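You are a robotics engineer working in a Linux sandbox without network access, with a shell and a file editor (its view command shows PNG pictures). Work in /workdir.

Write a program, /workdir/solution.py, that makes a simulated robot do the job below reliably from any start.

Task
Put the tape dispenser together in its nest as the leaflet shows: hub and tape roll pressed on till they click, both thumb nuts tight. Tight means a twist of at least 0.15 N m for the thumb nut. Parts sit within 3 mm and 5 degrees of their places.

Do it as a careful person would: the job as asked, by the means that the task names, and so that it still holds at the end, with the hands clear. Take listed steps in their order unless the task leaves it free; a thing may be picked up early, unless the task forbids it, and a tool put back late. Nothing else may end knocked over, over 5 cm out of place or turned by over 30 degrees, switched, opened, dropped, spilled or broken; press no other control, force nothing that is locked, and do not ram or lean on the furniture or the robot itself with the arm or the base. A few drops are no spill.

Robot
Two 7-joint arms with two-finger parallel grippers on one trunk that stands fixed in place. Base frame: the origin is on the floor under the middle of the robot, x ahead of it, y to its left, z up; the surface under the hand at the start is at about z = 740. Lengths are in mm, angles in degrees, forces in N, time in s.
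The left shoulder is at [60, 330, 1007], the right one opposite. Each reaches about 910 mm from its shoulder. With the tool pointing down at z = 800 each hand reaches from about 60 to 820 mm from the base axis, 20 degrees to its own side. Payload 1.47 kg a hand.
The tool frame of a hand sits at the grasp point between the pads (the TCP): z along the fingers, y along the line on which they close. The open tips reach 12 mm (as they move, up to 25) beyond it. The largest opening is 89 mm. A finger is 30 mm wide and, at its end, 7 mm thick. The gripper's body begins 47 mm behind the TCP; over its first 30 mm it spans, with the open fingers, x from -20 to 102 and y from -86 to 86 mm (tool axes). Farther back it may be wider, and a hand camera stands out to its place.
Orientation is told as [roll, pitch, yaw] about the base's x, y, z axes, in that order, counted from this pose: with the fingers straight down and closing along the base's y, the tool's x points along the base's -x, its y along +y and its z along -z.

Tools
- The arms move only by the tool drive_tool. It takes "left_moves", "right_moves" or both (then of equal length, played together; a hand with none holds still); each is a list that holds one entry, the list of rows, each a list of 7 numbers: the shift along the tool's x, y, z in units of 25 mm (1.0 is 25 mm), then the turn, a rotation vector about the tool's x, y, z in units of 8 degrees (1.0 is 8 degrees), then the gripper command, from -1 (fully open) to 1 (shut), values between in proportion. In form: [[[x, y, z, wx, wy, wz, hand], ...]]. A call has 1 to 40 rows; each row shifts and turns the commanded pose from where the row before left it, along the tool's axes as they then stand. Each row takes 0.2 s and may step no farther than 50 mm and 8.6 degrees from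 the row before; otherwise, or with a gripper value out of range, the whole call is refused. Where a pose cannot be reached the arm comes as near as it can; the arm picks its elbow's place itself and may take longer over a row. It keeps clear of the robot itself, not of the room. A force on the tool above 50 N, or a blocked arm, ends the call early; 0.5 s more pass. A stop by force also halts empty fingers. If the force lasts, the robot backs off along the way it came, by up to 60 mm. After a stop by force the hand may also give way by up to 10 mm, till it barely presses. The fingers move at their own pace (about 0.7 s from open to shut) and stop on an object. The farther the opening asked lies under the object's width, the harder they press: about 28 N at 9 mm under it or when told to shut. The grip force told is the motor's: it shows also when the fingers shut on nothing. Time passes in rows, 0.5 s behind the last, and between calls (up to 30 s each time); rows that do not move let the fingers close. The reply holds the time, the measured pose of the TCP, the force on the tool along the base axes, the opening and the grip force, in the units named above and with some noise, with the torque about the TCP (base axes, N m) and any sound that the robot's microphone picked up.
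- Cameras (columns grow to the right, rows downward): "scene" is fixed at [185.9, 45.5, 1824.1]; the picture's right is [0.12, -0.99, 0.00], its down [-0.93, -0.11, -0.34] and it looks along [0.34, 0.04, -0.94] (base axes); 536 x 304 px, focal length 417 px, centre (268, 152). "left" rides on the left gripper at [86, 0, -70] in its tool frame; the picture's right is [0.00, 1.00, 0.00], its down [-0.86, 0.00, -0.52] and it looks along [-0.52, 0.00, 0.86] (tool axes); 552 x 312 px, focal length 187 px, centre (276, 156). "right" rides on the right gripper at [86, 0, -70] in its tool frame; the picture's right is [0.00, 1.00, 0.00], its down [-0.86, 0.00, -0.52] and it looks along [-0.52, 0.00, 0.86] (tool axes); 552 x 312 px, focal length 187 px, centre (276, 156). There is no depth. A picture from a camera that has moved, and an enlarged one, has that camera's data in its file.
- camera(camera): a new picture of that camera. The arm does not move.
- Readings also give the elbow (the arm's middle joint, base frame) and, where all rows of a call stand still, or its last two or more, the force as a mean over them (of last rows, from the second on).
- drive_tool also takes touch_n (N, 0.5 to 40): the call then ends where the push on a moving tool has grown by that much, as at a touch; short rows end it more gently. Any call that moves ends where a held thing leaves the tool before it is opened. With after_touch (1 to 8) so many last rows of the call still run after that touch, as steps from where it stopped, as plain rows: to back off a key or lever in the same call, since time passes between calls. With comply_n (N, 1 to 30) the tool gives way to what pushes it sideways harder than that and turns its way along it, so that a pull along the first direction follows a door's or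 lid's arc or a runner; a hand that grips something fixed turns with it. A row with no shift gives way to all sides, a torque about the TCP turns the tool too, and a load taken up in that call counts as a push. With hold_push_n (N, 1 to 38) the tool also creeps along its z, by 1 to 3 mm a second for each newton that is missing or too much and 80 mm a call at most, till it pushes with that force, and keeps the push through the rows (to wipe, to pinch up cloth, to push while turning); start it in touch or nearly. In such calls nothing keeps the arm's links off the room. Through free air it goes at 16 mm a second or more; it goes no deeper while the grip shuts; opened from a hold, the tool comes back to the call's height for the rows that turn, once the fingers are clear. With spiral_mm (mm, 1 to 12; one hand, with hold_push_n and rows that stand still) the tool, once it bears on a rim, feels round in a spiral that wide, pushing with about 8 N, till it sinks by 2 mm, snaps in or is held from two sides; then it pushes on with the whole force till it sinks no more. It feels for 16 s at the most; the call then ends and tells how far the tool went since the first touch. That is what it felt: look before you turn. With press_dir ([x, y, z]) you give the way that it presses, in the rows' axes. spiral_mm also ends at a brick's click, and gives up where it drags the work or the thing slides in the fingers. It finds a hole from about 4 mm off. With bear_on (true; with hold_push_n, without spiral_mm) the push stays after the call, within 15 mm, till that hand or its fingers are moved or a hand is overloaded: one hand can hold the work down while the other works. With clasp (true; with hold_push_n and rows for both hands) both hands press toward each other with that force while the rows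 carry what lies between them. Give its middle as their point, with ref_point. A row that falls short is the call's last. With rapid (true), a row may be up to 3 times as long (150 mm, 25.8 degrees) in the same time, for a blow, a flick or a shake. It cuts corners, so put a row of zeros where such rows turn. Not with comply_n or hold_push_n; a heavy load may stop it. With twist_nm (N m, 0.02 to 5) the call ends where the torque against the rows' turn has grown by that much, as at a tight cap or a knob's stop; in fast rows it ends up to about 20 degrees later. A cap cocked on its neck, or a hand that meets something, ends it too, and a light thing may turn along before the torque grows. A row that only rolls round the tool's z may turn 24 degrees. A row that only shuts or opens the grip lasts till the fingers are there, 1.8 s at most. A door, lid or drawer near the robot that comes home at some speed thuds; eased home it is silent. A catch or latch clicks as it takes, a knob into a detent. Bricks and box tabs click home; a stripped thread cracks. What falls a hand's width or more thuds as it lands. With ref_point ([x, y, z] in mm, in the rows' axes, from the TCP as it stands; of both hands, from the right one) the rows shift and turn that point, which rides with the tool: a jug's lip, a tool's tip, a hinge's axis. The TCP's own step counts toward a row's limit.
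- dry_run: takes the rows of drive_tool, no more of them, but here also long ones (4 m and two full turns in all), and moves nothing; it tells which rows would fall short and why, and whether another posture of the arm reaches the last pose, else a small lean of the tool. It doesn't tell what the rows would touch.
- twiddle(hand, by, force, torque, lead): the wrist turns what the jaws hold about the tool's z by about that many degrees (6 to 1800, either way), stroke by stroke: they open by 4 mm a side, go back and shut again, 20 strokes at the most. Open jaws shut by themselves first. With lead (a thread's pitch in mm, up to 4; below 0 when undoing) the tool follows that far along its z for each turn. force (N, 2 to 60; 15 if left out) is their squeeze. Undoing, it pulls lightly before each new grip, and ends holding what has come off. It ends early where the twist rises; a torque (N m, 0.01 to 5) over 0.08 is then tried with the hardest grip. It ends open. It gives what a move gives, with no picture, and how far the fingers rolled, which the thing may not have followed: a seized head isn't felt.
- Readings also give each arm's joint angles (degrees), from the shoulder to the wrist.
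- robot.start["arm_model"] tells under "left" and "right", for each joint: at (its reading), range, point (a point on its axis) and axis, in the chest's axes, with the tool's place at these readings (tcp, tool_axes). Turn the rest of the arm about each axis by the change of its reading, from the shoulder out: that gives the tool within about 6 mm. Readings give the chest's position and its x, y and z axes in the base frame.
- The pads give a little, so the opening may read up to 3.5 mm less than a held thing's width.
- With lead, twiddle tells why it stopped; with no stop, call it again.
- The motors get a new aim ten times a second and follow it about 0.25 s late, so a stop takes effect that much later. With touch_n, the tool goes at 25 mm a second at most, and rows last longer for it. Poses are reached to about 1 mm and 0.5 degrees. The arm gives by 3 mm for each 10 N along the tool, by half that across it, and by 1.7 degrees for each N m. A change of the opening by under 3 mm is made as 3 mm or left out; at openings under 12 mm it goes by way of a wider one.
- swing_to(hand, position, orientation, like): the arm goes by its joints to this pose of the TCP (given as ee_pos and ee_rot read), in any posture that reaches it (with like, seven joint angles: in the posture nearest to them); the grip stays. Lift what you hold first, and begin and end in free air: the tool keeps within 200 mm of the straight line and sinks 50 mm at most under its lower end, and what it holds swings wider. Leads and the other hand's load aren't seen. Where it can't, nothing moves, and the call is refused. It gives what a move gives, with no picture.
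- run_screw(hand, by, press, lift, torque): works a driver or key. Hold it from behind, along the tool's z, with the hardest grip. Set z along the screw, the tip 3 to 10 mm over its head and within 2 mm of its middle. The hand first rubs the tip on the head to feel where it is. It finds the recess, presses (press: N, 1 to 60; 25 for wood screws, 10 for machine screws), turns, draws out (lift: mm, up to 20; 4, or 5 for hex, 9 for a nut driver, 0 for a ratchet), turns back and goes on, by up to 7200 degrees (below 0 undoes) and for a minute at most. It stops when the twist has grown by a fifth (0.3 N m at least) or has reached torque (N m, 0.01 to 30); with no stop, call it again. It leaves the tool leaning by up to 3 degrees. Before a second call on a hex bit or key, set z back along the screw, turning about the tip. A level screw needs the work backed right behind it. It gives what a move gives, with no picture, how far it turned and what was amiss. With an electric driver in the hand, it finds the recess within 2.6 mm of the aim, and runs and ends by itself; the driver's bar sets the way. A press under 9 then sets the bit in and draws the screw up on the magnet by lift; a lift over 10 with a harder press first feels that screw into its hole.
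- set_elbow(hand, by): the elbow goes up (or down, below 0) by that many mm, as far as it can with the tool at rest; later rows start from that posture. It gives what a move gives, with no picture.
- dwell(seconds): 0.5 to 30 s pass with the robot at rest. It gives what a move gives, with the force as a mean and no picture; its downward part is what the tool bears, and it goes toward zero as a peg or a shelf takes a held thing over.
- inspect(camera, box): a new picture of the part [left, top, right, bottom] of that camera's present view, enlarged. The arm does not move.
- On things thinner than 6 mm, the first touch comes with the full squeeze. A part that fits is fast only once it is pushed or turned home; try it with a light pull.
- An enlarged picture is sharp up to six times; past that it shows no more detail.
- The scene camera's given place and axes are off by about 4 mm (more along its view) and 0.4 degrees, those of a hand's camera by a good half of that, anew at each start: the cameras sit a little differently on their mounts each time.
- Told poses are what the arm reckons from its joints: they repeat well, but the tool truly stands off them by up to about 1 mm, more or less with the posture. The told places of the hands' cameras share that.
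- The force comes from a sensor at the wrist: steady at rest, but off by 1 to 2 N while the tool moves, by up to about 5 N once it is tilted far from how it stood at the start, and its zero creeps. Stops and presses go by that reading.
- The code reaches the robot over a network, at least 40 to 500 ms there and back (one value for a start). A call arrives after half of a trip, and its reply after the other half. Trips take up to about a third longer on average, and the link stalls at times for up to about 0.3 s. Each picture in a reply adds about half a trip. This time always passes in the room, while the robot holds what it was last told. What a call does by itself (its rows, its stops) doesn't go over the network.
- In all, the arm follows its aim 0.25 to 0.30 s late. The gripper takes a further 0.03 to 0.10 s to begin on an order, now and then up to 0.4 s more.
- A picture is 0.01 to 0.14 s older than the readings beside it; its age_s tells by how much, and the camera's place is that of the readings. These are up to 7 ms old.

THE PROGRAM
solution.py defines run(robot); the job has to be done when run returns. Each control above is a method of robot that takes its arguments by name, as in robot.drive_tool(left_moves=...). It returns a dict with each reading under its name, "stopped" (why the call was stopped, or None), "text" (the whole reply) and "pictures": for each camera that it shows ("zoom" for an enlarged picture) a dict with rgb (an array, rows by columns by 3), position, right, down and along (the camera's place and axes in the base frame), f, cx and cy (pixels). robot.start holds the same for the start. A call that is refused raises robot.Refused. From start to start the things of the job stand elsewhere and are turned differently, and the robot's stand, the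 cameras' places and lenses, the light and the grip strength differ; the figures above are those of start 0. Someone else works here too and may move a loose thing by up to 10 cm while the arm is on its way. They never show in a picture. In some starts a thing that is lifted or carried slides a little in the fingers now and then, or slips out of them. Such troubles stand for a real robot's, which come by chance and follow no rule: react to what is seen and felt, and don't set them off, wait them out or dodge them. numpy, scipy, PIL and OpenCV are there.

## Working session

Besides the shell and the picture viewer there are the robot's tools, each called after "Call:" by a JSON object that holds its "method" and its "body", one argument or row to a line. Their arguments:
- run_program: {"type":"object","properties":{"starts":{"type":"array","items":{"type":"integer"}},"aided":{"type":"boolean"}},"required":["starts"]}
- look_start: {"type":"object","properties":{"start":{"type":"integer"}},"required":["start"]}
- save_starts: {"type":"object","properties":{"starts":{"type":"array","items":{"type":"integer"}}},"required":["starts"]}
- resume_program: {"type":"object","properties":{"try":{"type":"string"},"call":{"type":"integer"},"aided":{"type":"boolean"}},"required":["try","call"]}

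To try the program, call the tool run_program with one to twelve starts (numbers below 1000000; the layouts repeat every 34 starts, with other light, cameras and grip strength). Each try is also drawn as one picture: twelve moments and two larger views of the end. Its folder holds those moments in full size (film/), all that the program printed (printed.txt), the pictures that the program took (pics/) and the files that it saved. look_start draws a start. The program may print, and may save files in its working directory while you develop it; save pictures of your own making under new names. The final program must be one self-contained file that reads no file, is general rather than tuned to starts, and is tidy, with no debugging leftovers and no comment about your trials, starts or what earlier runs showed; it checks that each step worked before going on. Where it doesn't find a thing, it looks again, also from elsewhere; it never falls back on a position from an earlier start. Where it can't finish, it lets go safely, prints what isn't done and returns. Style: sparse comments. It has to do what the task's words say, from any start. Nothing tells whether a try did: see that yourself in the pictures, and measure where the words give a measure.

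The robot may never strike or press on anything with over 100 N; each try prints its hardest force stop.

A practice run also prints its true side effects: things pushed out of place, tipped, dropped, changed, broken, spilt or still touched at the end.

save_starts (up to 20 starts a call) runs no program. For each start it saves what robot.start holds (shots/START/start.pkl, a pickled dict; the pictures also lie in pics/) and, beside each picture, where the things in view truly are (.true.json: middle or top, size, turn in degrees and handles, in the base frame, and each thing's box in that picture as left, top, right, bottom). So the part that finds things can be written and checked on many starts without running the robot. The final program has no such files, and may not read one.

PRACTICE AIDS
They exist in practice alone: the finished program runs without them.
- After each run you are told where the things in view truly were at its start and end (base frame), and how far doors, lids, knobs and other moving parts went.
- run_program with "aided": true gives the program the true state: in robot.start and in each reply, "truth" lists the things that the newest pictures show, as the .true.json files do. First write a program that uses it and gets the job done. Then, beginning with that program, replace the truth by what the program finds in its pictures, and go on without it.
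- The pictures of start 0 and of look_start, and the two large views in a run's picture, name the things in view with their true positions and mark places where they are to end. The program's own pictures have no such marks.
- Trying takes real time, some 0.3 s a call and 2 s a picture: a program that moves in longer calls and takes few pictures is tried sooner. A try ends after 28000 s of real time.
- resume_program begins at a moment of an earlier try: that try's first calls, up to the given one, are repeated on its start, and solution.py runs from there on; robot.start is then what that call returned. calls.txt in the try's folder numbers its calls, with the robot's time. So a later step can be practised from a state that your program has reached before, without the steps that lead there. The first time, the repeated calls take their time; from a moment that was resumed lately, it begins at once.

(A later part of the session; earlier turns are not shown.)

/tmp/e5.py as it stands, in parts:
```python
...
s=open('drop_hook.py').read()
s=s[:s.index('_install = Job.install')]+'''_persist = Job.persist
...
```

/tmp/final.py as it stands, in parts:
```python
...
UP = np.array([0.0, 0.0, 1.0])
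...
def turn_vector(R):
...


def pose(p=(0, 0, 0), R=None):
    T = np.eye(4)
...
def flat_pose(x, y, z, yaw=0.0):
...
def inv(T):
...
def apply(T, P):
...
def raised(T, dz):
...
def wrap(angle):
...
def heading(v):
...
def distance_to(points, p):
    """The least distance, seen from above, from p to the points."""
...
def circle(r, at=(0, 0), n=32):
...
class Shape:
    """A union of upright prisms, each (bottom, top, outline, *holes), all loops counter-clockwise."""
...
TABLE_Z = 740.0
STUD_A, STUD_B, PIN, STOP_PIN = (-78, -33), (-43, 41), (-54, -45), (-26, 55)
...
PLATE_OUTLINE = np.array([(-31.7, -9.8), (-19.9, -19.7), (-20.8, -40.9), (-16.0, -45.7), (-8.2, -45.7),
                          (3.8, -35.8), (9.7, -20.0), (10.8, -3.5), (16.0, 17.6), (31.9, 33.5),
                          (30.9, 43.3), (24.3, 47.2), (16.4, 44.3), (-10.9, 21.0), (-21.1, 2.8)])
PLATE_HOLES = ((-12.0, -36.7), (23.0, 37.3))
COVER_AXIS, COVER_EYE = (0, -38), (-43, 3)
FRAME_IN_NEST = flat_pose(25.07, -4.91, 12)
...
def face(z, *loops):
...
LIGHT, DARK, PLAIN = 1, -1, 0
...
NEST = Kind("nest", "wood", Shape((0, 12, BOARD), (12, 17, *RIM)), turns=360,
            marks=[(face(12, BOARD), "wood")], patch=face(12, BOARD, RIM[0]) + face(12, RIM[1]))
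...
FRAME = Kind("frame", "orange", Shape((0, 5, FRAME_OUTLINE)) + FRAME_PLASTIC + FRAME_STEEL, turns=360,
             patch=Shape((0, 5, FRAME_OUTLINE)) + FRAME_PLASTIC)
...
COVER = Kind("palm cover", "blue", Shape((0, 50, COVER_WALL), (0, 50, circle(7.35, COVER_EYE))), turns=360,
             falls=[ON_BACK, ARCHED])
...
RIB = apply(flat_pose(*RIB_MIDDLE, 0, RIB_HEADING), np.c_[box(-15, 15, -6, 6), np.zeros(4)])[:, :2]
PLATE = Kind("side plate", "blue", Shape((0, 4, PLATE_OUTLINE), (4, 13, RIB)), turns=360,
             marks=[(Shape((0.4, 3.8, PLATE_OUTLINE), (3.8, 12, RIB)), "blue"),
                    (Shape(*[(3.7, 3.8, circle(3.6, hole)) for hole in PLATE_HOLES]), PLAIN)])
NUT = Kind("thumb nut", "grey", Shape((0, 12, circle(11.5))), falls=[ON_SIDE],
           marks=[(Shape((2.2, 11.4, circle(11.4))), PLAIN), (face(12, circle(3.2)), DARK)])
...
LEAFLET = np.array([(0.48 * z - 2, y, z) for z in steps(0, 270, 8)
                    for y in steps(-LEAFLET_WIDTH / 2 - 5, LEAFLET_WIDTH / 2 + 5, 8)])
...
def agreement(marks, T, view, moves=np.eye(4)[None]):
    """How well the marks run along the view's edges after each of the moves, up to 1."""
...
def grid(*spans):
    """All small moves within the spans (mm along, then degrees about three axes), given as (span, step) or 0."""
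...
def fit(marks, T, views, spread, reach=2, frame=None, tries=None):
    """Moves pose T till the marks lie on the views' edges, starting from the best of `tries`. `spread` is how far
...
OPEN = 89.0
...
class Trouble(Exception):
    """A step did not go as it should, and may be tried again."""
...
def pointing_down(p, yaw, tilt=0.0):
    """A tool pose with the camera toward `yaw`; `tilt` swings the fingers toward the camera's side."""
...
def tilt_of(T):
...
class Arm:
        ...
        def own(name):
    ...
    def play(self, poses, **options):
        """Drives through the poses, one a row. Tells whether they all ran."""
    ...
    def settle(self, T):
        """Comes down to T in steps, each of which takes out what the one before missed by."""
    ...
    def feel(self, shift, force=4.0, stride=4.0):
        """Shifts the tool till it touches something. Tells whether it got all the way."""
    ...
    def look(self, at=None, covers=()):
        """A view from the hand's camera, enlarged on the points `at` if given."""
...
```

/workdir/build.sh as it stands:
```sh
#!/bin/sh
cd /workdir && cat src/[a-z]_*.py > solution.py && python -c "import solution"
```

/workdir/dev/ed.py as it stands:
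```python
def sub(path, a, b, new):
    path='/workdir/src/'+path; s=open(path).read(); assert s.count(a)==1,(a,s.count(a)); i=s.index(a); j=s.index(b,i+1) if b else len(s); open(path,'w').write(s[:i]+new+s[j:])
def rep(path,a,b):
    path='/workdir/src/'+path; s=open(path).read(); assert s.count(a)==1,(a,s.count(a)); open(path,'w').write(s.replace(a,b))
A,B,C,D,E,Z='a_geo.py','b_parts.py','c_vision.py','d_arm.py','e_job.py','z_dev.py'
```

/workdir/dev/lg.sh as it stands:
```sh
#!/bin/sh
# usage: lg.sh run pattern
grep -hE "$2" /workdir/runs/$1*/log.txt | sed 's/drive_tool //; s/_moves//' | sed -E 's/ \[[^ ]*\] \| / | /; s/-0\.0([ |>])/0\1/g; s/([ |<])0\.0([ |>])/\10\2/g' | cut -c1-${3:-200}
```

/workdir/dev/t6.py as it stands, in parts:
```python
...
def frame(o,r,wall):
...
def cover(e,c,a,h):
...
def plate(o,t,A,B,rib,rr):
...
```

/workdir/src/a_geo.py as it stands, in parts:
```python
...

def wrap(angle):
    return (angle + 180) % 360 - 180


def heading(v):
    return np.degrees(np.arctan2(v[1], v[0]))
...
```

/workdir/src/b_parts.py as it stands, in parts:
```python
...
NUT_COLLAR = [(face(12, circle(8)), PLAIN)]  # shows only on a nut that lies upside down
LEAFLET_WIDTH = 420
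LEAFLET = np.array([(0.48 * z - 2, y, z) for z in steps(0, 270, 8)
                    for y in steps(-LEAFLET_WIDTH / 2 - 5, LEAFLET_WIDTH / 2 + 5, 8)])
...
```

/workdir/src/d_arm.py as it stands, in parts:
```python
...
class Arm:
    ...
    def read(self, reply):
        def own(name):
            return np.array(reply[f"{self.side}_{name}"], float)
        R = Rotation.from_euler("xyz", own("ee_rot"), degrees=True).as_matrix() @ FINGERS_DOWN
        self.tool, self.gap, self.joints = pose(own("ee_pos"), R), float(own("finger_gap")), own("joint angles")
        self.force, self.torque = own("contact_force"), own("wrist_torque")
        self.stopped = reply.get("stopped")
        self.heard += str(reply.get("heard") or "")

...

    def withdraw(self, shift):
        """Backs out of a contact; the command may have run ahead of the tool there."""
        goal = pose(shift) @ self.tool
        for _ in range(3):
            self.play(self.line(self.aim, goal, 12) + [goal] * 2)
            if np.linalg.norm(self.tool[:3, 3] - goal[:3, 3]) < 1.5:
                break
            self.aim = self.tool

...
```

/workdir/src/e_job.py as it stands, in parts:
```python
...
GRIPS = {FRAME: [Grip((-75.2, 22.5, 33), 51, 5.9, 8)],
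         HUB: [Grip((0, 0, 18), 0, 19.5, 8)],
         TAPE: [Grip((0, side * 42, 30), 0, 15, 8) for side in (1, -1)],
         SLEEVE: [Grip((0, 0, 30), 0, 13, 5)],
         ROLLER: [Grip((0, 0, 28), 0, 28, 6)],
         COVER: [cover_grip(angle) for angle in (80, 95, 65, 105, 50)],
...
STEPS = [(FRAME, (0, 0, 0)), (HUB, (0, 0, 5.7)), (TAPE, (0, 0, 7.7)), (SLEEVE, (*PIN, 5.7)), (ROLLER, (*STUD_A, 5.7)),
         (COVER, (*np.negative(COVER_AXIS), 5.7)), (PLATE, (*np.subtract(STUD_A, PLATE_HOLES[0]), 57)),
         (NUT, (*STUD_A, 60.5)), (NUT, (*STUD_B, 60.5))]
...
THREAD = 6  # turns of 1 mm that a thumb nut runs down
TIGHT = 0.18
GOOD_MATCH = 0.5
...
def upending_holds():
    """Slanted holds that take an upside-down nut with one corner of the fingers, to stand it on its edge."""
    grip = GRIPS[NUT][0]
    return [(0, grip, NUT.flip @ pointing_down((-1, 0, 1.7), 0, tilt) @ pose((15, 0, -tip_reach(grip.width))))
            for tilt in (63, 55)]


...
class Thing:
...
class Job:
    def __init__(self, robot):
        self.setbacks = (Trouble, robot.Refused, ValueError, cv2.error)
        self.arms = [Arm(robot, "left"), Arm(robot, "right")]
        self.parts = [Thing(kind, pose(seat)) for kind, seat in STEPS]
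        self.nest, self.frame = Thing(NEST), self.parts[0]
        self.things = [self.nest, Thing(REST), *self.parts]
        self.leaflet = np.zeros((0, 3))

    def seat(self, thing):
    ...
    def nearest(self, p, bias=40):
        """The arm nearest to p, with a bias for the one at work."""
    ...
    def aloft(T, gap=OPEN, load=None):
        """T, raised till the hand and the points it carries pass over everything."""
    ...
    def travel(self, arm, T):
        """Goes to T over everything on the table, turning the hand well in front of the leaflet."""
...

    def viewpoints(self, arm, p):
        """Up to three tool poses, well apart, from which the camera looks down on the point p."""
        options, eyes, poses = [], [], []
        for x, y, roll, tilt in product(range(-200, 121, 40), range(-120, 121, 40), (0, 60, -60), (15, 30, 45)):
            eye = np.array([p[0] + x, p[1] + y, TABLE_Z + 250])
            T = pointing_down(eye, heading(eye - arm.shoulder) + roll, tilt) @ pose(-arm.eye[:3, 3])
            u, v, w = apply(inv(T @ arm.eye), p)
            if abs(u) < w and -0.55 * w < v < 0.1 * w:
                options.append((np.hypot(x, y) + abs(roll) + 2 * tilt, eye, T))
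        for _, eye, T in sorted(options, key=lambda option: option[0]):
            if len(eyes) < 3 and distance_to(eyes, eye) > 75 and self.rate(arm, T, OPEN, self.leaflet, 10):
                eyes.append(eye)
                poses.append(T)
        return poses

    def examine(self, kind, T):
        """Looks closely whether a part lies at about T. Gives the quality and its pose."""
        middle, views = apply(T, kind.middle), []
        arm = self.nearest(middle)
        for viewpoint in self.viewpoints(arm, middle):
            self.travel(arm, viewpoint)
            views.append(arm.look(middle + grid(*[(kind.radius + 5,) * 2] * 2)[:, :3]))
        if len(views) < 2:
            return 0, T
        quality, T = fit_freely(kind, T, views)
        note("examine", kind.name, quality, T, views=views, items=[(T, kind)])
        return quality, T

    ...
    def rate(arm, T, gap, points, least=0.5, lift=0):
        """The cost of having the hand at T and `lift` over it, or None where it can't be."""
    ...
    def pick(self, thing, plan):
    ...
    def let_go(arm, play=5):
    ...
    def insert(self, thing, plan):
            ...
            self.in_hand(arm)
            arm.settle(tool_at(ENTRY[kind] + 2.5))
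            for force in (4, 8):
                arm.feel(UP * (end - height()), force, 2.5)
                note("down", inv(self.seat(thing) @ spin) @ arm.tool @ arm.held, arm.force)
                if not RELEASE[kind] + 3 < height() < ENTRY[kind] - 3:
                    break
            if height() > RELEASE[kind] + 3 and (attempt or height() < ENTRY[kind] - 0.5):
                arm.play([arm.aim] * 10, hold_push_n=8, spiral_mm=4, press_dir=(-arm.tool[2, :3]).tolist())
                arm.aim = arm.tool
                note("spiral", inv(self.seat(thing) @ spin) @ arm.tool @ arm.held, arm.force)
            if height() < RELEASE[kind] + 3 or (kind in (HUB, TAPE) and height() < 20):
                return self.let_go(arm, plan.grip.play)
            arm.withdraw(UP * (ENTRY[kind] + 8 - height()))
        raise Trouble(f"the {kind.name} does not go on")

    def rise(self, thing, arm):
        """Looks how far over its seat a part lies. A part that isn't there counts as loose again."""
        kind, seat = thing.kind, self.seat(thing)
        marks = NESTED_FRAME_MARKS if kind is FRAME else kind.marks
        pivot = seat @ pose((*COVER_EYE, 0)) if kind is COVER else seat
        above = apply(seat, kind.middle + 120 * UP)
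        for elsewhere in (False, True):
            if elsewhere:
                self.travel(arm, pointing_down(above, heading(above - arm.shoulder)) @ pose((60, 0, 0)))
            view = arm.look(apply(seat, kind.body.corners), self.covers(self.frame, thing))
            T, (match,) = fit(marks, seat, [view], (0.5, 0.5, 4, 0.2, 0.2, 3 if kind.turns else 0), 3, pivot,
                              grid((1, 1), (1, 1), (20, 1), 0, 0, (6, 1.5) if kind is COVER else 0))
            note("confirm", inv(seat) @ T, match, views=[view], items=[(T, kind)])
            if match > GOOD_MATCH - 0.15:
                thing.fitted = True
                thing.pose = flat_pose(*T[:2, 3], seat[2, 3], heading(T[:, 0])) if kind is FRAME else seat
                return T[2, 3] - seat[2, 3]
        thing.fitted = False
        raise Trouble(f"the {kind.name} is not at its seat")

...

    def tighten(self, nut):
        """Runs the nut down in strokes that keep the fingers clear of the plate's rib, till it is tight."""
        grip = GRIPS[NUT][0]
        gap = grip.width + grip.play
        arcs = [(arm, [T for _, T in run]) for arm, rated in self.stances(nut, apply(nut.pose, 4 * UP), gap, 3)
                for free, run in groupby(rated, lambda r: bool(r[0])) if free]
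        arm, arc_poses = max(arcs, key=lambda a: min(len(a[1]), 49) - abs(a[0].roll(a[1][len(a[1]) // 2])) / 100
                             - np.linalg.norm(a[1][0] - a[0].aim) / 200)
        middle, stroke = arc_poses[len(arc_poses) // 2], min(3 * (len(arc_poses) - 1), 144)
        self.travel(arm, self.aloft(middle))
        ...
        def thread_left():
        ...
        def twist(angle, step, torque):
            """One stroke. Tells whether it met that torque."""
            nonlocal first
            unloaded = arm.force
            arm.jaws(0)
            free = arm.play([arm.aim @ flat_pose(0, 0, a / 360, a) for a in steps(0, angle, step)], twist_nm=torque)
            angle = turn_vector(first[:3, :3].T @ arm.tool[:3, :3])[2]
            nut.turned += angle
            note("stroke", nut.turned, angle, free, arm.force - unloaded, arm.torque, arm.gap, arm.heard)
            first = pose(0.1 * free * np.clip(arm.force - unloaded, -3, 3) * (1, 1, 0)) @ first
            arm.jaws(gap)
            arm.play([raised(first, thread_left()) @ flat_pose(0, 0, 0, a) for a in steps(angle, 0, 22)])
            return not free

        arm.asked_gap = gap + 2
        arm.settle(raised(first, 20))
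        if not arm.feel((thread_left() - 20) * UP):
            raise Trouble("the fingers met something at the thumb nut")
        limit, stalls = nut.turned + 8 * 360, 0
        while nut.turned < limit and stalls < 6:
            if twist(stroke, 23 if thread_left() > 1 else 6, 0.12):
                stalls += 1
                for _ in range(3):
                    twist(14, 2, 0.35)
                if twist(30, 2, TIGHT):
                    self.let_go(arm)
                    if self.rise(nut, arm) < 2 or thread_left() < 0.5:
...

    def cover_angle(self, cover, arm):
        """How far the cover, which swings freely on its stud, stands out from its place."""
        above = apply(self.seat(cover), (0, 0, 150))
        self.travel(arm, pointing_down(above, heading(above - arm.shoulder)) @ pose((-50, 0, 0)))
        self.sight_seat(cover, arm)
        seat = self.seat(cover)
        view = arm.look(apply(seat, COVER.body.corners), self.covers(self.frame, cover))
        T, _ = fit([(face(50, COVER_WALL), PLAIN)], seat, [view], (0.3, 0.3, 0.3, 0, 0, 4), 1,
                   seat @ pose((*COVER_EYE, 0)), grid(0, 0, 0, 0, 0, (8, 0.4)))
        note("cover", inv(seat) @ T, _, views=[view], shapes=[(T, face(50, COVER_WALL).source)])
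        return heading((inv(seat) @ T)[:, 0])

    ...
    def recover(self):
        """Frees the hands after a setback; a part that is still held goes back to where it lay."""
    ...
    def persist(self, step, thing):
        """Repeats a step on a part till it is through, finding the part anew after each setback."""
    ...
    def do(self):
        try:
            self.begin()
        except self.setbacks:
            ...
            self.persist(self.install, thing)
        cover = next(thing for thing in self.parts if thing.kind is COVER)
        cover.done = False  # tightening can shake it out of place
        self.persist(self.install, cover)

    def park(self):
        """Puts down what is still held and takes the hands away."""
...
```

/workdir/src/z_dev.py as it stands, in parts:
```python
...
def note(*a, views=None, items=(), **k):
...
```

```bash
cd /workdir/dev && cp -r ../src /tmp/src_032 && cat > /tmp/e.py <<'E'
from ed import *
rep(A,'''def wrap(angle):
    return (angle + 180) % 360 - 180


''','')
rep(B,'''LEAFLET_WIDTH = 420
''','''PLATE_AT = np.subtract(STUD_A, PLATE_HOLES[0])
ASSEMBLED_MARKS = [(Shape((57.4, 60.8, PLATE_OUTLINE + PLATE_AT), (60.8, 69, RIB + PLATE_AT)), "blue"),
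                   (face(55.7, circle(49.2)), PLAIN), (face(55.7, circle(40.7)), PLAIN)]
LEAFLET_WIDTH = 420
''')
rep(E,'''(COVER, (*np.negative(COVER_AXIS), 5.7)), (PLATE, (*np.subtract(STUD_A, PLATE_HOLES[0]), 57)),''','''(COVER, (*np.negative(COVER_AXIS), 5.7)), (PLATE, (*PLATE_AT, 57)),''')
rep(D,'''    def withdraw(self, shift):''','''    def spiral(self):
        """Presses down lightly and feels round till the load sinks in."""
        self.play([self.aim] * 10, hold_push_n=8, spiral_mm=4, press_dir=(-self.tool[2, :3]).tolist())
        self.aim = self.tool

    def withdraw(self, shift):''')
rep(D,'''        self.force, self.torque = own("contact_force"), own("wrist_torque")
        self.stopped = reply.get("stopped")
''','''        self.force, self.stopped = own("contact_force"), reply.get("stopped")
''')
rep(E,'''                arm.play([arm.aim] * 10, hold_push_n=8, spiral_mm=4, press_dir=(-arm.tool[2, :3]).tolist())
                arm.aim = arm.tool
''','''                arm.spiral()
''')
rep(E,'''        self.nest, self.frame = Thing(NEST), self.parts[0]
''','''        self.frame, self.cover, self.plate = (thing for thing in self.parts if thing.kind in (FRAME, COVER, PLATE))
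        self.nest = Thing(NEST)
''')
rep(E,'''        cover = next(thing for thing in self.parts if thing.kind is COVER)
        cover.done = False  # tightening can shake it out of place
        self.persist(self.install, cover)
''','''        self.cover.done = False  # tightening can shake it out of place
        self.persist(self.install, self.cover)
''')
sub(E,'    def viewpoints(self, arm, p):','        if len(views) < 2:','''    def views_of(self, p, radius, covers=()):
        """Up to three views, from places well apart, down on what lies round the point p."""
        arm, options, eyes, views = self.nearest(p), [], [], []
        for x, y, roll, tilt in product(range(-200, 121, 40), range(-120, 121, 40), (0, 60, -60), (15, 30, 45)):
            eye = np.array([p[0] + x, p[1] + y, TABLE_Z + 250])
            T = pointing_down(eye, heading(eye - arm.shoulder) + roll, tilt) @ pose(-arm.eye[:3, 3])
            u, v, w = apply(inv(T @ arm.eye), p)
            if abs(u) < w and -0.55 * w < v < 0.1 * w:
                options.append((np.hypot(x, y) + abs(roll) + 2 * tilt, eye, T))
        for _, eye, T in sorted(options, key=lambda option: option[0]):
            if len(eyes) < 3 and distance_to(eyes, eye) > 75 and self.rate(arm, T, OPEN, self.leaflet, 10):
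                self.travel(arm, T)
                eyes.append(eye)
                views.append(arm.look(p + grid((radius, radius), (radius, radius))[:, :3], covers))
        return views

    def examine(self, kind, T):
        """Looks closely whether a part lies at about T. Gives the quality and its pose."""
        views = self.views_of(apply(T, kind.middle), kind.radius + 5)
''')
rep(E,'''    def tighten(self, nut):
''','''    def seated(self, nut):
        """Measures the dispenser, which may have swung round the nut. Tells whether it sits in the nest."""
        views = self.views_of(self.nest.middle, 135)
        nest, _ = fit(NEST.marks, self.nest.pose, views, (1, 1, 1, 0, 0, 0.2))
        T, match = fit(ASSEMBLED_MARKS, self.frame.pose, views, (3, 3, 3, 1, 1, 3), 4, nut.pose,
                       grid((8, 2), (8, 2), 0, 0, 0, (180, 1.5)))
        off = np.abs(apply(inv(nest @ FRAME_IN_NEST) @ T, FRAME.body.corners) - FRAME.body.corners).max()
        note("seated", inv(self.nest.pose) @ nest, inv(nest @ FRAME_IN_NEST) @ T, off, match, views=views, shapes=[(T, s.source) for s, _ in ASSEMBLED_MARKS])
        if match.mean() < GOOD_MATCH - 0.1:
            raise Trouble("the dispenser was not found")
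        for thing in self.parts:
            if thing.fitted:
                thing.pose = (self.seat(self.frame) if off < 2.8 else T) @ thing.seat
        return off < 2.8

    def reseat(self, nut):
        """Tells whether the dispenser sits in the nest. If it rides on the rim, it is set back by the plate's rib."""
        if self.seated(nut):
            return True
        plan = self.plan(self.plate, self.plate.pose, [self.seat(self.frame) @ self.plate.seat])
        if not plan:
            raise Trouble("no hand can put the dispenser back into its nest")
        arm = plan.arm
        note("plan", "dispenser", plan.cost, plan.arm.side, plan.grip.along, tilt_of(plan.hold), plan.opening, plan.goal)
        self.travel(arm, self.aloft(plan.start @ plan.hold))
        self.pick(self.plate, plan)
        arm.load, home = None, plan.goal @ inv(arm.held)
        arm.settle(raised(home, 7))
        arm.feel(-9 * UP, 8, 2.5)
        note("down", inv(home) @ arm.tool, arm.force)
        if arm.tool[2, 3] > home[2, 3] + 2:
            arm.spiral()
            note("spiral", inv(home) @ arm.tool, arm.force)
        self.let_go(arm, plan.grip.play)
        return False

    def tighten(self, nut):
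''')
sub(E,'''        limit, stalls = nut.turned + 8 * 360, 0''','''    def cover_angle''','''        limit, tight = max(nut.turned + 180, (THREAD + 0.5) * 360), False
        while nut.turned < limit and not tight:
            if twist(stroke, 23 if thread_left() > 1 else 6, 0.12):
                for _ in range(3):
                    twist(14, 2, 0.35)
                tight = twist(30, 2, TIGHT)
        self.let_go(arm)
        if not (tight and self.seated(nut) and (self.rise(nut, arm) < 2 or thread_left() < 0.5)):
            raise Trouble("the thumb nut does not get tight")

''')
rep(E,'''            angle = turn_vector(first[:3, :3].T @ arm.tool[:3, :3])[2]
            nut.turned += angle
            note("stroke", nut.turned, angle, free, arm.force - unloaded, arm.torque, arm.gap, arm.heard)
''','''            angle = turn_vector(first[:3, :3].T @ arm.tool[:3, :3])[2]
            nut.turned += angle
            note("stroke", nut.turned, angle, free, arm.force - unloaded, arm.gap, arm.heard)
            if abs(arm.gap - grip.width) > 3 or not (free or "torque" in arm.stopped):
                raise Trouble("the thumb nut has jumped")
''')
rep(E,'''        grip = GRIPS[NUT][0]
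        gap = grip.width + grip.play
''','''        if nut.turned:
            self.persist(self.reseat, nut)
            self.rise(nut, self.nearest(nut.middle))
        grip = GRIPS[NUT][0]
        gap = grip.width + grip.play
''')
rep(E,'''        thing.fitted = False
        raise Trouble(f"the {kind.name} is not at its seat")''','''        thing.fitted, thing.turned = False, 0
        raise Trouble(f"the {kind.name} is not at its seat")''')
E
PYTHONPATH=. python /tmp/e.py && cd .. && ./build.sh && grep -n "viewpoints" src/*.py; grep -h "was stopped: " runs/0*/log.txt | grep -v DROPPED | sort | uniq -c | sort -rn | head -5 | cut -c1-250
cat > /tmp/body.py <<'E'
    job.leaflet=apply(flat_pose(900,0,740),LEAFLET)
    nut=job.parts[-1]; nut.turned=2132
    arm=job.arms[0]; arm.asked_gap=0 if arm.gap<25 else arm.gap
    note("stopped is", robot.start.get("stopped"))
    job.recover()
    try:
        job.persist(job.install,nut)
        job.persist(job.install,job.cover)
    finally:
        job.park()
E
cd dev && python mkres.py 032_start124 /tmp/body.py; sed -n 594,597p ../runs/032_start124/calls.txt | cut -c1-200
```

```text
      5 # TROUBLE the left arm was stopped: stopped in row 5 (left hand): the held thing left the tool; the commanded pose is now the measured one 
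      4 # TROUBLE the right arm was stopped: stopped in row 6 (right hand): the held thing left the tool; the commanded pose is now the measured one 
      4 # TROUBLE the left arm was stopped: stopped in row 9 (left hand): the held thing left the tool; the commanded pose is now the measured one 
      3 # TROUBLE the right arm was stopped: stopped in row 5 (right hand): the force on the tool passed its limit at 74 N (the readings are from after the stop); the commanded pose is now the measured one 
      3 # TROUBLE the right arm was stopped: stopped in row 12 (right hand): the held thing left the tool; the commanded pose is now the measured one 
594 899.3 s drive_tool
595 900.4 s drive_tool
596 906.8 s drive_tool
597 908.5 s drive_tool
```

Call:
{"method": "resume_program", "body": {
  "try": "032_start124",
  "call": 596
}}

```text
start 124: the program ran to its end; ended at 1052 s after 90 calls; force stops 1, the hardest at 54 N; side effects: none; picture: runs/033_start124/film.png
truly, at the start (base frame, mm): dispenser frame middle [564.0, 392.0, 776.0], turned -84.0 degrees; guide sleeve middle [513.0, 33.0, 765.0], turned 158.0 degrees; rubber roller middle [813.0, 74.0, 765.0], turned -66.0 degrees; palm cover middle [774.0, 273.0, 765.0], turned 134.0 degrees; side plate middle [709.0, -319.0, 746.0], turned -112.0 degrees; roll hub middle [620.0, -98.0, 759.0], turned 175.0 degrees; spare tape roll middle [476.0, -142.0, 764.0], turned -137.0 degrees; thumb nut middle [825.0, -156.0, 746.0], turned 99.0 degrees; thumb nut middle [677.0, -227.0, 746.0], turned 92.0 degrees
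truly, at the end (base frame, mm): dispenser frame middle [643.0, 91.0, 788.0], turned -90.0 degrees; guide sleeve middle [595.0, 119.0, 783.0], turned 145.0 degrees; rubber roller middle [607.0, 143.0, 783.0], turned 180.0 degrees; palm cover middle [679.0, 64.0, 783.0], turned -90.0 degrees; side plate middle [644.0, 131.0, 815.0], turned -90.0 degrees; roll hub middle [640.0, 65.0, 777.0], turned -174.0 degrees; spare tape roll middle [640.0, 65.0, 784.0], turned -123.0 degrees; thumb nut middle [681.0, 108.0, 819.0], turned 86.0 degrees; thumb nut middle [607.0, 143.0, 818.0], turned 51.0 degrees
```

```bash
cd /workdir/dev && ./lg.sh 033_start124 '^#|Trace|Error' 220; sed -n 1,14p ../runs/033_start124/log.txt | cut -c1-200; python show.py 033_start124 0
```

```text
# stopped is stopped in row 21 (left hand): the force on the tool passed its limit at 54 N (the readings are from after the stop); the commanded pose is now the measured one
# seated <-0.1 0.1 0|0.0 0 0> <2.8 5.9 4.6|1.7 -0.8 6.1> 10.81 [0.87 0.89 0.86] @0
# plan dispenser 16.89 left 64.70 10.00 30 <643.8 131.6 809.0|0 0.0 -90.0>
# settled [0.27 0.34 0.00] [0.40 0.74 0.00]
# closed 12.00 <-0.2 -0.3 -0.5|0.2 -0.1 0.2>
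# settled [-0.01 0.05 0.00] [0.31 0.48 0.00]
# down <0.5 -0.2 -4.6|0.1 0.2 -0.3> [-0.80 -0.10 -2.80]
# spiral <0.2 -1.7 -1.5|-0.2 -0.4 -0.7> [-2.00 -2.00 4.70]
# seated <-0.1 0.1 0.1|0 0.0 0> <-0.9 0.3 0.8|0.2 0 0.3> 1.15 [0.87 0.88 0.87] @1
# confirm <-1.0 -0.3 1.1|0 0 0> 0.77 @2
# settled [-0.31 0.43 -0.00] [-0.03 0.29 0.00]
# stroke 2157.59 25.59 False [-1.00 0.50 0.00] 22.80 
# stroke 2171.49 13.89 True [0.30 -0.60 0.50] 22.30 
# stroke 2185.28 13.79 True [0.50 0.00 -0.20] 22.80 
# stroke 2198.98 13.69 True [-0.10 -0.50 -0.20] 22.30 
# stroke 2199.47 0.49 False [-0.70 0.60 0.50] 22.80 
# seated <-0.1 0.1 0.1|0 0 0> <0.5 -0.1 0.5|-0.3 -0.1 0> 0.69 [0.87 0.88 0.86] @3
# confirm <0.2 -0.4 1.7|0 0 0> 0.75 @4
# nest <-0.3 0.2 0|0 0 0> 0.93
# frame <0.3 0.1 0|0 0 0> [0.78] @5
# cover <0.2 1.0 0|0.0 0 1.5> [0.93] @6
# settled [0.11 0.63 -0.00] [-0.04 0.58 0.00]
# nudge down <2.5 4.4 0.2|0.2 0.1 0.1> [-0.20 0.10 0.60]
# nudge <-0.1 0.4 0.1|0.2 0.1 -0.4> [-0.40 -0.10 0.70]
# nest <0.2 -0.2 0|0 0 0> 0.93
# frame <0.5 0.1 0|0 0 -0.1> [0.79] @7
# cover <-0.1 0 0|0 0 0.1> [0.94] @8
# cpu 9
1 camera camera=left -> t=None  | 
2 camera camera=right -> t=None  | 
# stopped is stopped in row 21 (left hand): the force on the tool passed its limit at 54 N (the readings are from after the stop); the commanded pose is now the measured one
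3 drive_tool left_moves=1 -> t=908.7 [682.0,108.6,841.7] [-0.5,0.0,115.7] [0.2,0.1,0.3] [-0.01,0.02,-0.01] 27.6 [11.0,45.4,13.2,72.9,-11.0,62.5,-39.0] | 
4 drive_tool left_moves=6 -> t=910.5 [681.3,109.2,861.4] [-0.1,-0.3,115.7] [-0.2,0.1,0.2] [-0.01,-0.04,-0.02] 27.6 [11.0,44.5,13.4,71.0,-10.6,65.8,-39.3] | 
5 drive_tool left_moves=4 -> t=912.0 [682.2,108.2,865.1] [-0.5,0.0,115.7] [-0.1,-0.1,-0.1] [0.02,-0.02,-0.03] 27.6 [11.1,44.1,13.4,71.1,-10.6,65.5,-39.2] | 
6 drive_tool left_moves=1 -> t=913.4 [682.2,108.2,865.0] [-0.5,0.0,115.7] [0.0,-0.1,-0.1] [0.03,-0.02,-0.03] 88.3 [11.1,44.1,13.4,71.1,-10.6,65.5,-39.2] | 
7 drive_tool left_moves=8 -> t=915.7 [584.4,114.4,900.2] [0.1,15.4,157.9] [-0.6,0.0,0.4] [0.0,-0.08,-0.03] 88.3 [13.1,13.2,9.6,117.4,-3.8,34.3,2.9] | 
8 inspect camera=left box=[46 0 480 246] -> t=None  | 
9 drive_tool left_moves=5 -> t=917.6 [588.1,41.2,899.4] [0.1,15.2,151.5] [-0.5,-0.2,0.3] [0.04,-0.06,-0.02] 88.3 [17.6,19.6,11.9,108.6,-6.3,37.2,4.3] | 
10 inspect camera=left box=[0 0 480 271] -> t=None  | 
11 drive_tool left_moves=6 -> t=919.8 [582.0,186.8,899.8] [0.1,15.4,164.6] [-0.3,-0.1,0.5] [0.02,-0.05,-0.02] 88.3 [8.6,8.7,6.8,123.3,-1.6,32.7,1.0] | 
12 inspect camera=left box=[123 0 525 227] -> t=None  | 
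# seated <-0.1 0.1 0.0|0.0 -0.0 -0.0> <2.8 5.9 4.6|1.7 -0.8 6.1> 10.81 [0.87 0.89 0.86] @0
```

View /workdir/dev/a.png

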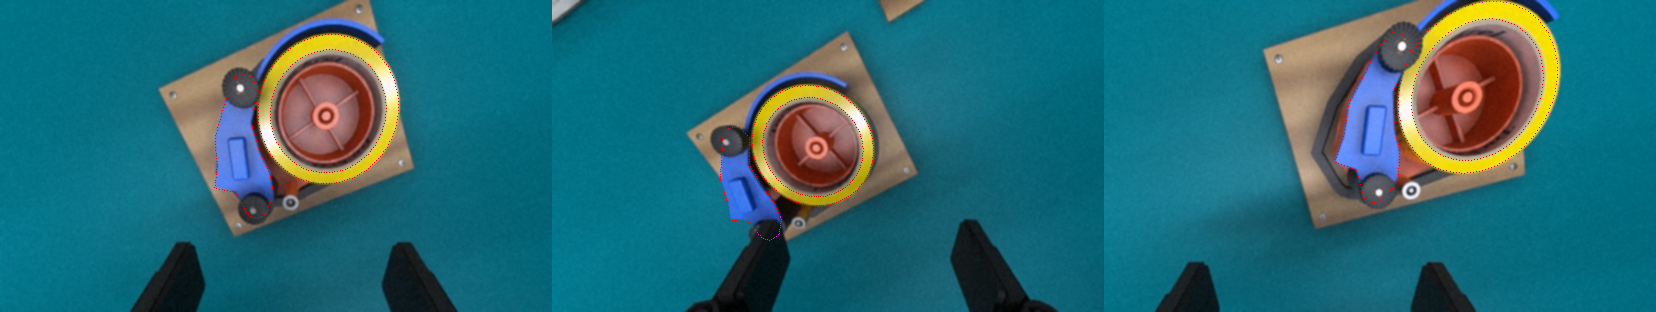

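Call:
{"method": "resume_program", "body": {
  "try": "032_start124",
  "call": 632
}}

```text
start 124: the program ran to its end; ended at 1005 s after 30 calls; force stops 1, the hardest at 54 N; side effects: none; picture: runs/034_start124/film.png
truly, at the start (base frame, mm): dispenser frame middle [564.0, 392.0, 776.0], turned -84.0 degrees; guide sleeve middle [513.0, 33.0, 765.0], turned 158.0 degrees; rubber roller middle [813.0, 74.0, 765.0], turned -66.0 degrees; palm cover middle [774.0, 273.0, 765.0], turned 134.0 degrees; side plate middle [709.0, -319.0, 746.0], turned -112.0 degrees; roll hub middle [620.0, -98.0, 759.0], turned 175.0 degrees; spare tape roll middle [476.0, -142.0, 764.0], turned -137.0 degrees; thumb nut middle [825.0, -156.0, 746.0], turned 99.0 degrees; thumb nut middle [677.0, -227.0, 746.0], turned 92.0 degrees
truly, at the end (base frame, mm): dispenser frame middle [642.0, 52.0, 794.0], turned -59.0 degrees; guide sleeve middle [586.0, 51.0, 788.0], turned 180.0 degrees; rubber roller middle [584.0, 78.0, 788.0], turned -148.0 degrees; palm cover middle [684.0, 47.0, 788.0], turned -62.0 degrees; side plate middle [622.0, 86.0, 821.0], turned -59.0 degrees; roll hub middle [653.0, 28.0, 783.0], turned -143.0 degrees; spare tape roll middle [653.0, 28.0, 789.0], turned -92.0 degrees; thumb nut middle [666.0, 86.0, 824.0], turned 121.0 degrees; thumb nut middle [584.0, 78.0, 824.0], turned 83.0 degrees
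,nut)
    ~~~~~~~~~~~^^^^^^^^^^^^^^^^^
  File "solution.py", line 1536, in persist
    if step(thing):
       ~~~~^^^^^^^
  File "solution.py", line 1562, in install
    finish[thing.kind](thing)
    ~~~~~~~~~~~~~~~~~~^^^^^^^
  File "solution.py", line 1422, in tighten
    self.persist(self.reseat, nut)
    ~~~~~~~~~~~~^^^^^^^^^^^^^^^^^^
  File "solution.py", line 1544, in persist
    raise Lost(setback or f"the {thing.kind.name} could not be taken")
<run_path>.Lost: the dispenser was not found
```

```bash
cd /workdir/dev && ./lg.sh 034_start124 '^#|Trace|Error' 220 | head -40; sed -n 850,875p ../runs/032_start124/log.txt | grep stroke | cut -c1-200
```

```text
# stopped is None
# seated <-0.1 0.1 -0.1|0 0 0> <20.2 12.3 -1.4|0 -0.2 22.2> 44.06 [0.30 0.48 0.29] @0
# TROUBLE the dispenser was not found 
# seated <-0.2 0.2 -0.3|0 0 0.1> <21.1 12.5 -0.2|-0.4 -1.2 22.9> 45.69 [0.30 0.46 0.28] @1
# TROUBLE the dispenser was not found 
# seated <-0.2 0.2 -0.1|0 0 0> <20.3 12.0 -0.4|-0.6 -0.1 22.4> 44.33 [0.31 0.47 0.28] @2
# TROUBLE the dispenser was not found 
# seated <0.1 0.1 0.2|0 0 0> <20.6 10.3 -1.1|-0.1 -0.3 17.1> 38.43 [0.33 0.44 0.25] @3
# TROUBLE the dispenser was not found 
Traceback (most recent call last):
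# cpu 10
# stroke 2281.66 29.94 True [0.00 -1.10 -0.60] [0.03 -0.04 -0.02] 0.00 
# stroke 2425.90 144.24 True [0.20 -0.20 0.50] [0.04 -0.03 -0.02] 0.00 
# stroke 2570.04 144.14 True [0.10 0.00 -0.10] [-0.02 -0.06 -0.02] 0.00 
# stroke 2714.38 144.34 True [-0.10 0.00 -0.30] [-0.04 -0.07 -0.02] 0.00 
# stroke 2858.52 144.14 True [-0.10 -0.20 -0.50] [0.00 -0.10 -0.02] 0.00 
```

```bash
cd /workdir/dev && cat > /tmp/e.py <<'E'
from ed import *
sub(E,'    def seated(self, nut):','        off = np.abs(','''    def seated(self):
        """Measures where the assembled dispenser is. Tells whether it sits in the nest."""
        views = self.views_of(self.nest.middle, 135)
        nest, _ = fit(NEST.marks, self.nest.pose, views, (1, 1, 1, 0, 0, 0.2))
        T, _ = fit(ASSEMBLED_MARKS[1:], raised(self.seat(self.frame), 2), views, (9, 9, 3, 0, 0, 0), 3,
                   tries=grid((60, 1.5), (60, 1.5)))
        T, match = fit(ASSEMBLED_MARKS, T, views, (2, 2, 2, 1, 1, 9), 3, tries=grid(0, 0, 0, 0, 0, (180, 1)))
''')
rep(E,'''    def reseat(self, nut):
''','''    def reseat(self, plate):
''')
rep(E,'if self.seated(nut):','if self.seated():')
rep(E,'tight and self.seated(nut) and','tight and self.seated() and')
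rep(E,'self.persist(self.reseat, nut)','self.persist(self.reseat, self.plate)')
rep(E,'self.plan(self.plate, self.plate.pose, [self.seat(self.frame) @ self.plate.seat])','self.plan(plate, plate.pose, [self.seat(self.frame) @ plate.seat])')
rep(E,'self.pick(self.plate, plan)','self.pick(plate, plan)')
E
PYTHONPATH=. python /tmp/e.py && python mkres.py 032_start124 /tmp/body.py
```

```text
(no output)
```

Call:
{"method": "resume_program", "body": {
  "try": "032_start124",
  "call": 632
}}

```text
start 124: the program ran to its end; ended at 1117 s after 109 calls; force stops 0; side effects: none; picture: runs/035_start124/film.png
truly, at the start (base frame, mm): dispenser frame middle [564.0, 392.0, 776.0], turned -84.0 degrees; guide sleeve middle [513.0, 33.0, 765.0], turned 158.0 degrees; rubber roller middle [813.0, 74.0, 765.0], turned -66.0 degrees; palm cover middle [774.0, 273.0, 765.0], turned 134.0 degrees; side plate middle [709.0, -319.0, 746.0], turned -112.0 degrees; roll hub middle [620.0, -98.0, 759.0], turned 175.0 degrees; spare tape roll middle [476.0, -142.0, 764.0], turned -137.0 degrees; thumb nut middle [825.0, -156.0, 746.0], turned 99.0 degrees; thumb nut middle [677.0, -227.0, 746.0], turned 92.0 degrees
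truly, at the end (base frame, mm): dispenser frame middle [645.0, 63.0, 794.0], turned -58.0 degrees; guide sleeve middle [590.0, 62.0, 788.0], turned -178.0 degrees; rubber roller middle [587.0, 89.0, 788.0], turned -149.0 degrees; palm cover middle [687.0, 58.0, 788.0], turned -62.0 degrees; side plate middle [625.0, 97.0, 821.0], turned -59.0 degrees; roll hub middle [656.0, 39.0, 783.0], turned -142.0 degrees; spare tape roll middle [656.0, 39.0, 789.0], turned -92.0 degrees; thumb nut middle [669.0, 97.0, 824.0], turned 117.0 degrees; thumb nut middle [587.0, 88.0, 824.0], turned 83.0 degrees
^^^
  File "solution.py", line 1537, in persist
    if step(thing):
       ~~~~^^^^^^^
  File "solution.py", line 1563, in install
    finish[thing.kind](thing)
    ~~~~~~~~~~~~~~~~~~^^^^^^^
  File "solution.py", line 1423, in tighten
    self.persist(self.reseat, self.plate)
    ~~~~~~~~~~~~^^^^^^^^^^^^^^^^^^^^^^^^^
  File "solution.py", line 1545, in persist
    raise Lost(setback or f"the {thing.kind.name} could not be taken")
<run_path>.Lost: no hand can put the dispenser back into its nest
```

```bash
cd /workdir/dev && ./lg.sh 035_start124 '^#|Trace|Error' 220 | head -40
```

```text
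# stopped is None
# seated <0 0.2 0|0 0 0> <36.9 12.5 6.3|-0.1 -0.4 4.2> 40.93 [0.69 0.76 0.62] @0
# plan dispenser 17.30 left 64.70 10.00 30 <643.8 131.6 809.0|0 0.0 -90.0>
# settled [-0.31 0.28 0.00] [0.81 0.01 0.00]
# TROUBLE the fingers met something at the side plate 
# seated <-0.1 0.3 -0.2|0 0 0> <37.1 12.9 6.4|-0.1 -0.4 5.5> 42.44 [0.69 0.77 0.62] @1
# plan dispenser 35.88 right 64.70 28.00 30 <643.8 131.6 809.0|0 0.0 -90.0>
# settled [-0.00 -0.47 0.00] [0.13 -0.53 0.00]
# TROUBLE the fingers missed the side plate 
# seated <0 0 0.4|0 0 0> <31.8 13.5 6.4|-0.2 -0.2 3.4> 35.05 [0.71 0.76 0.63] @2
# plan dispenser 35.61 left 64.70 10.00 30 <643.8 131.6 809.0|0 0.0 -90.0>
# settled [0.38 0.23 0.00] [0.78 0.14 0.00]
# TROUBLE the fingers met something at the side plate 
# seated <-0.2 0 0|0 0 0> <32.3 13.7 6.3|-0.1 -0.3 4.4> 36.46 [0.70 0.77 0.63] @3
# plan dispenser 54.53 right 64.70 28.00 30 <643.8 131.6 809.0|0 0.0 -90.0>
# settled [0.03 0.38 0.00] [0.85 -0.47 0.00]
# TROUBLE the fingers missed the side plate 
# seated <-0.2 0 -0.1|0 0 -0.1> <26.5 16.2 6.2|0.1 -0.4 5.4> 31.59 [0.71 0.76 0.63] @4
# plan dispenser 37.01 left 64.70 10.00 30 <643.8 131.6 809.0|0 0.0 -90.0>
# settled [-0.23 0.08 0.00] [0.68 -0.05 0.00]
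# TROUBLE the fingers met something at the side plate 
# seated <-0.2 0 0.1|0 0 0> <26.0 16.1 6.4|-0.3 -0.3 3.4> 29.15 [0.73 0.74 0.64] @5
# TROUBLE no hand can put the dispenser back into its nest 
# seated <-0.3 0 0.2|0 0 -0.1> <26.2 16.2 6.3|-0.1 -0.4 4.4> 30.35 [0.72 0.75 0.64] @6
# TROUBLE no hand can put the dispenser back into its nest 
# seated <-0.3 0 0.1|0 0 -0.1> <25.9 16.2 6.4|-0.1 -0.2 3.7> 29.40 [0.73 0.75 0.63] @7
# TROUBLE no hand can put the dispenser back into its nest 
# seated <0 -0.1 0.4|0 0.0 -0.1> <25.7 16.3 6.4|-0.1 -0.1 4.3> 29.82 [0.73 0.75 0.63] @8
# TROUBLE no hand can put the dispenser back into its nest 
Traceback (most recent call last):
# cpu 10
```

```bash
cd /workdir/dev && cat > /tmp/e.py <<'E'
from ed import *
rep(E,'''        T, match = fit(ASSEMBLED_MARKS, T, views, (2, 2, 2, 1, 1, 9), 3, tries=grid(0, 0, 0, 0, 0, (180, 1)))
''','''        T = max((T @ flat_pose(0, 0, 0, yaw) for yaw in range(-100, 100)),
                key=lambda F: sum(agreement(ASSEMBLED_MARKS[:1], F, view) for view in views))
        T, match = fit(ASSEMBLED_MARKS, T, views, (2, 2, 2, 1, 1, 2))
''')
E
PYTHONPATH=. python /tmp/e.py && python mkres.py 032_start124 /tmp/body.py
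```

```text
(no output)
```

Call:
{"method": "resume_program", "body": {
  "try": "032_start124",
  "call": 632
}}

```text
start 124: the program ran to its end; ended at 1085 s after 86 calls; force stops 0; side effects: none; picture: runs/036_start124/film.png
truly, at the start (base frame, mm): dispenser frame middle [564.0, 392.0, 776.0], turned -84.0 degrees; guide sleeve middle [513.0, 33.0, 765.0], turned 158.0 degrees; rubber roller middle [813.0, 74.0, 765.0], turned -66.0 degrees; palm cover middle [774.0, 273.0, 765.0], turned 134.0 degrees; side plate middle [709.0, -319.0, 746.0], turned -112.0 degrees; roll hub middle [620.0, -98.0, 759.0], turned 175.0 degrees; spare tape roll middle [476.0, -142.0, 764.0], turned -137.0 degrees; thumb nut middle [825.0, -156.0, 746.0], turned 99.0 degrees; thumb nut middle [677.0, -227.0, 746.0], turned 92.0 degrees
truly, at the end (base frame, mm): dispenser frame middle [643.0, 91.0, 788.0], turned -90.0 degrees; rubber roller middle [607.0, 143.0, 783.0], turned -179.0 degrees; palm cover middle [678.0, 64.0, 783.0], turned -90.0 degrees; side plate middle [644.0, 130.0, 815.0], turned -90.0 degrees; roll hub middle [640.0, 65.0, 777.0], turned -174.0 degrees; spare tape roll middle [640.0, 65.0, 784.0], turned -123.0 degrees; thumb nut middle [681.0, 108.0, 819.0], turned 57.0 degrees; thumb nut middle [607.0, 143.0, 818.0], turned 52.0 degrees
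```

```bash
cd /workdir/dev && ./lg.sh 036_start124 '^#|Trace|Error' 220 | head -40
```

```text
# stopped is None
# seated <0 0.2 0|0 0 0> <37.0 12.8 6.2|0 -0.4 31.3> 72.12 [0.86 0.86 0.78] @0
# plan dispenser 13.21 left 64.70 0.00 30 <643.8 131.6 809.0|0 0.0 -90.0>
# settled [-0.25 0.54 0.00] [0.90 -0.53 0.00]
# closed 12.00 <-0.3 -0.5 -0.3|-0.1 0 -0.3>
# settled [0.00 0.08 0.00] [0.70 0.02 0.00]
# down <0 -0.4 -0.3|-0.5 0.2 0.1> [-3.60 1.30 2.90]
# seated <-0.2 0.1 0.3|0 0 0> <0 0.4 0.2|-0.3 -0.2 0.4> 0.75 [0.87 0.88 0.87] @1
# confirm <-0.9 0.2 1.4|0 0 0> 0.77 @2
# settled [0.19 -0.07 -0.00] [0.74 -0.62 0.00]
# stroke 2134.59 2.59 False [-0.60 0.60 0.30] 22.80 
# stroke 2148.18 13.59 True [0.80 -0.10 0.00] 22.80 
# stroke 2161.77 13.59 True [0.10 -0.20 -0.10] 22.80 
# stroke 2175.36 13.59 True [0.60 -0.50 -0.10] 22.30 
# stroke 2176.05 0.69 False [-1.10 1.30 0.40] 22.80 
# seated <0 -0.1 0.4|0 0 0> <0.3 0.2 0.5|-0.1 0 0.8> 1.21 [0.87 0.89 0.87] @3
# confirm <-0.2 -0.2 1.5|0 0 0> 0.77 @4
# nest <0.1 0.2 0|0 0 0> 0.92
# frame <0.2 -0.1 0|0 0 0> [0.85] @5
# cover <-0.3 -2.6 -0.1|0 0 -3.3> [0.94] @6
# settled [-0.31 -0.56 0.00] [-0.58 0.04 0.00]
# nudge down <2.7 4.2 0.2|0.2 -0.1 -0.2> [-0.20 -0.10 0.50]
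# nudge <0.4 0.6 -0.1|0.2 -0.1 0> [-0.40 -0.10 0.40]
# nest <0 -0.2 0|0 0 0> 0.93
# frame <0.4 0 0|0 0 -0.1> [0.82] @7
# cover <0 -1.1 0|0 0.0 -1.1> [0.94] @8
# cpu 7
```

```bash
cd /workdir && ./build.sh
```

```text
(no output)
```

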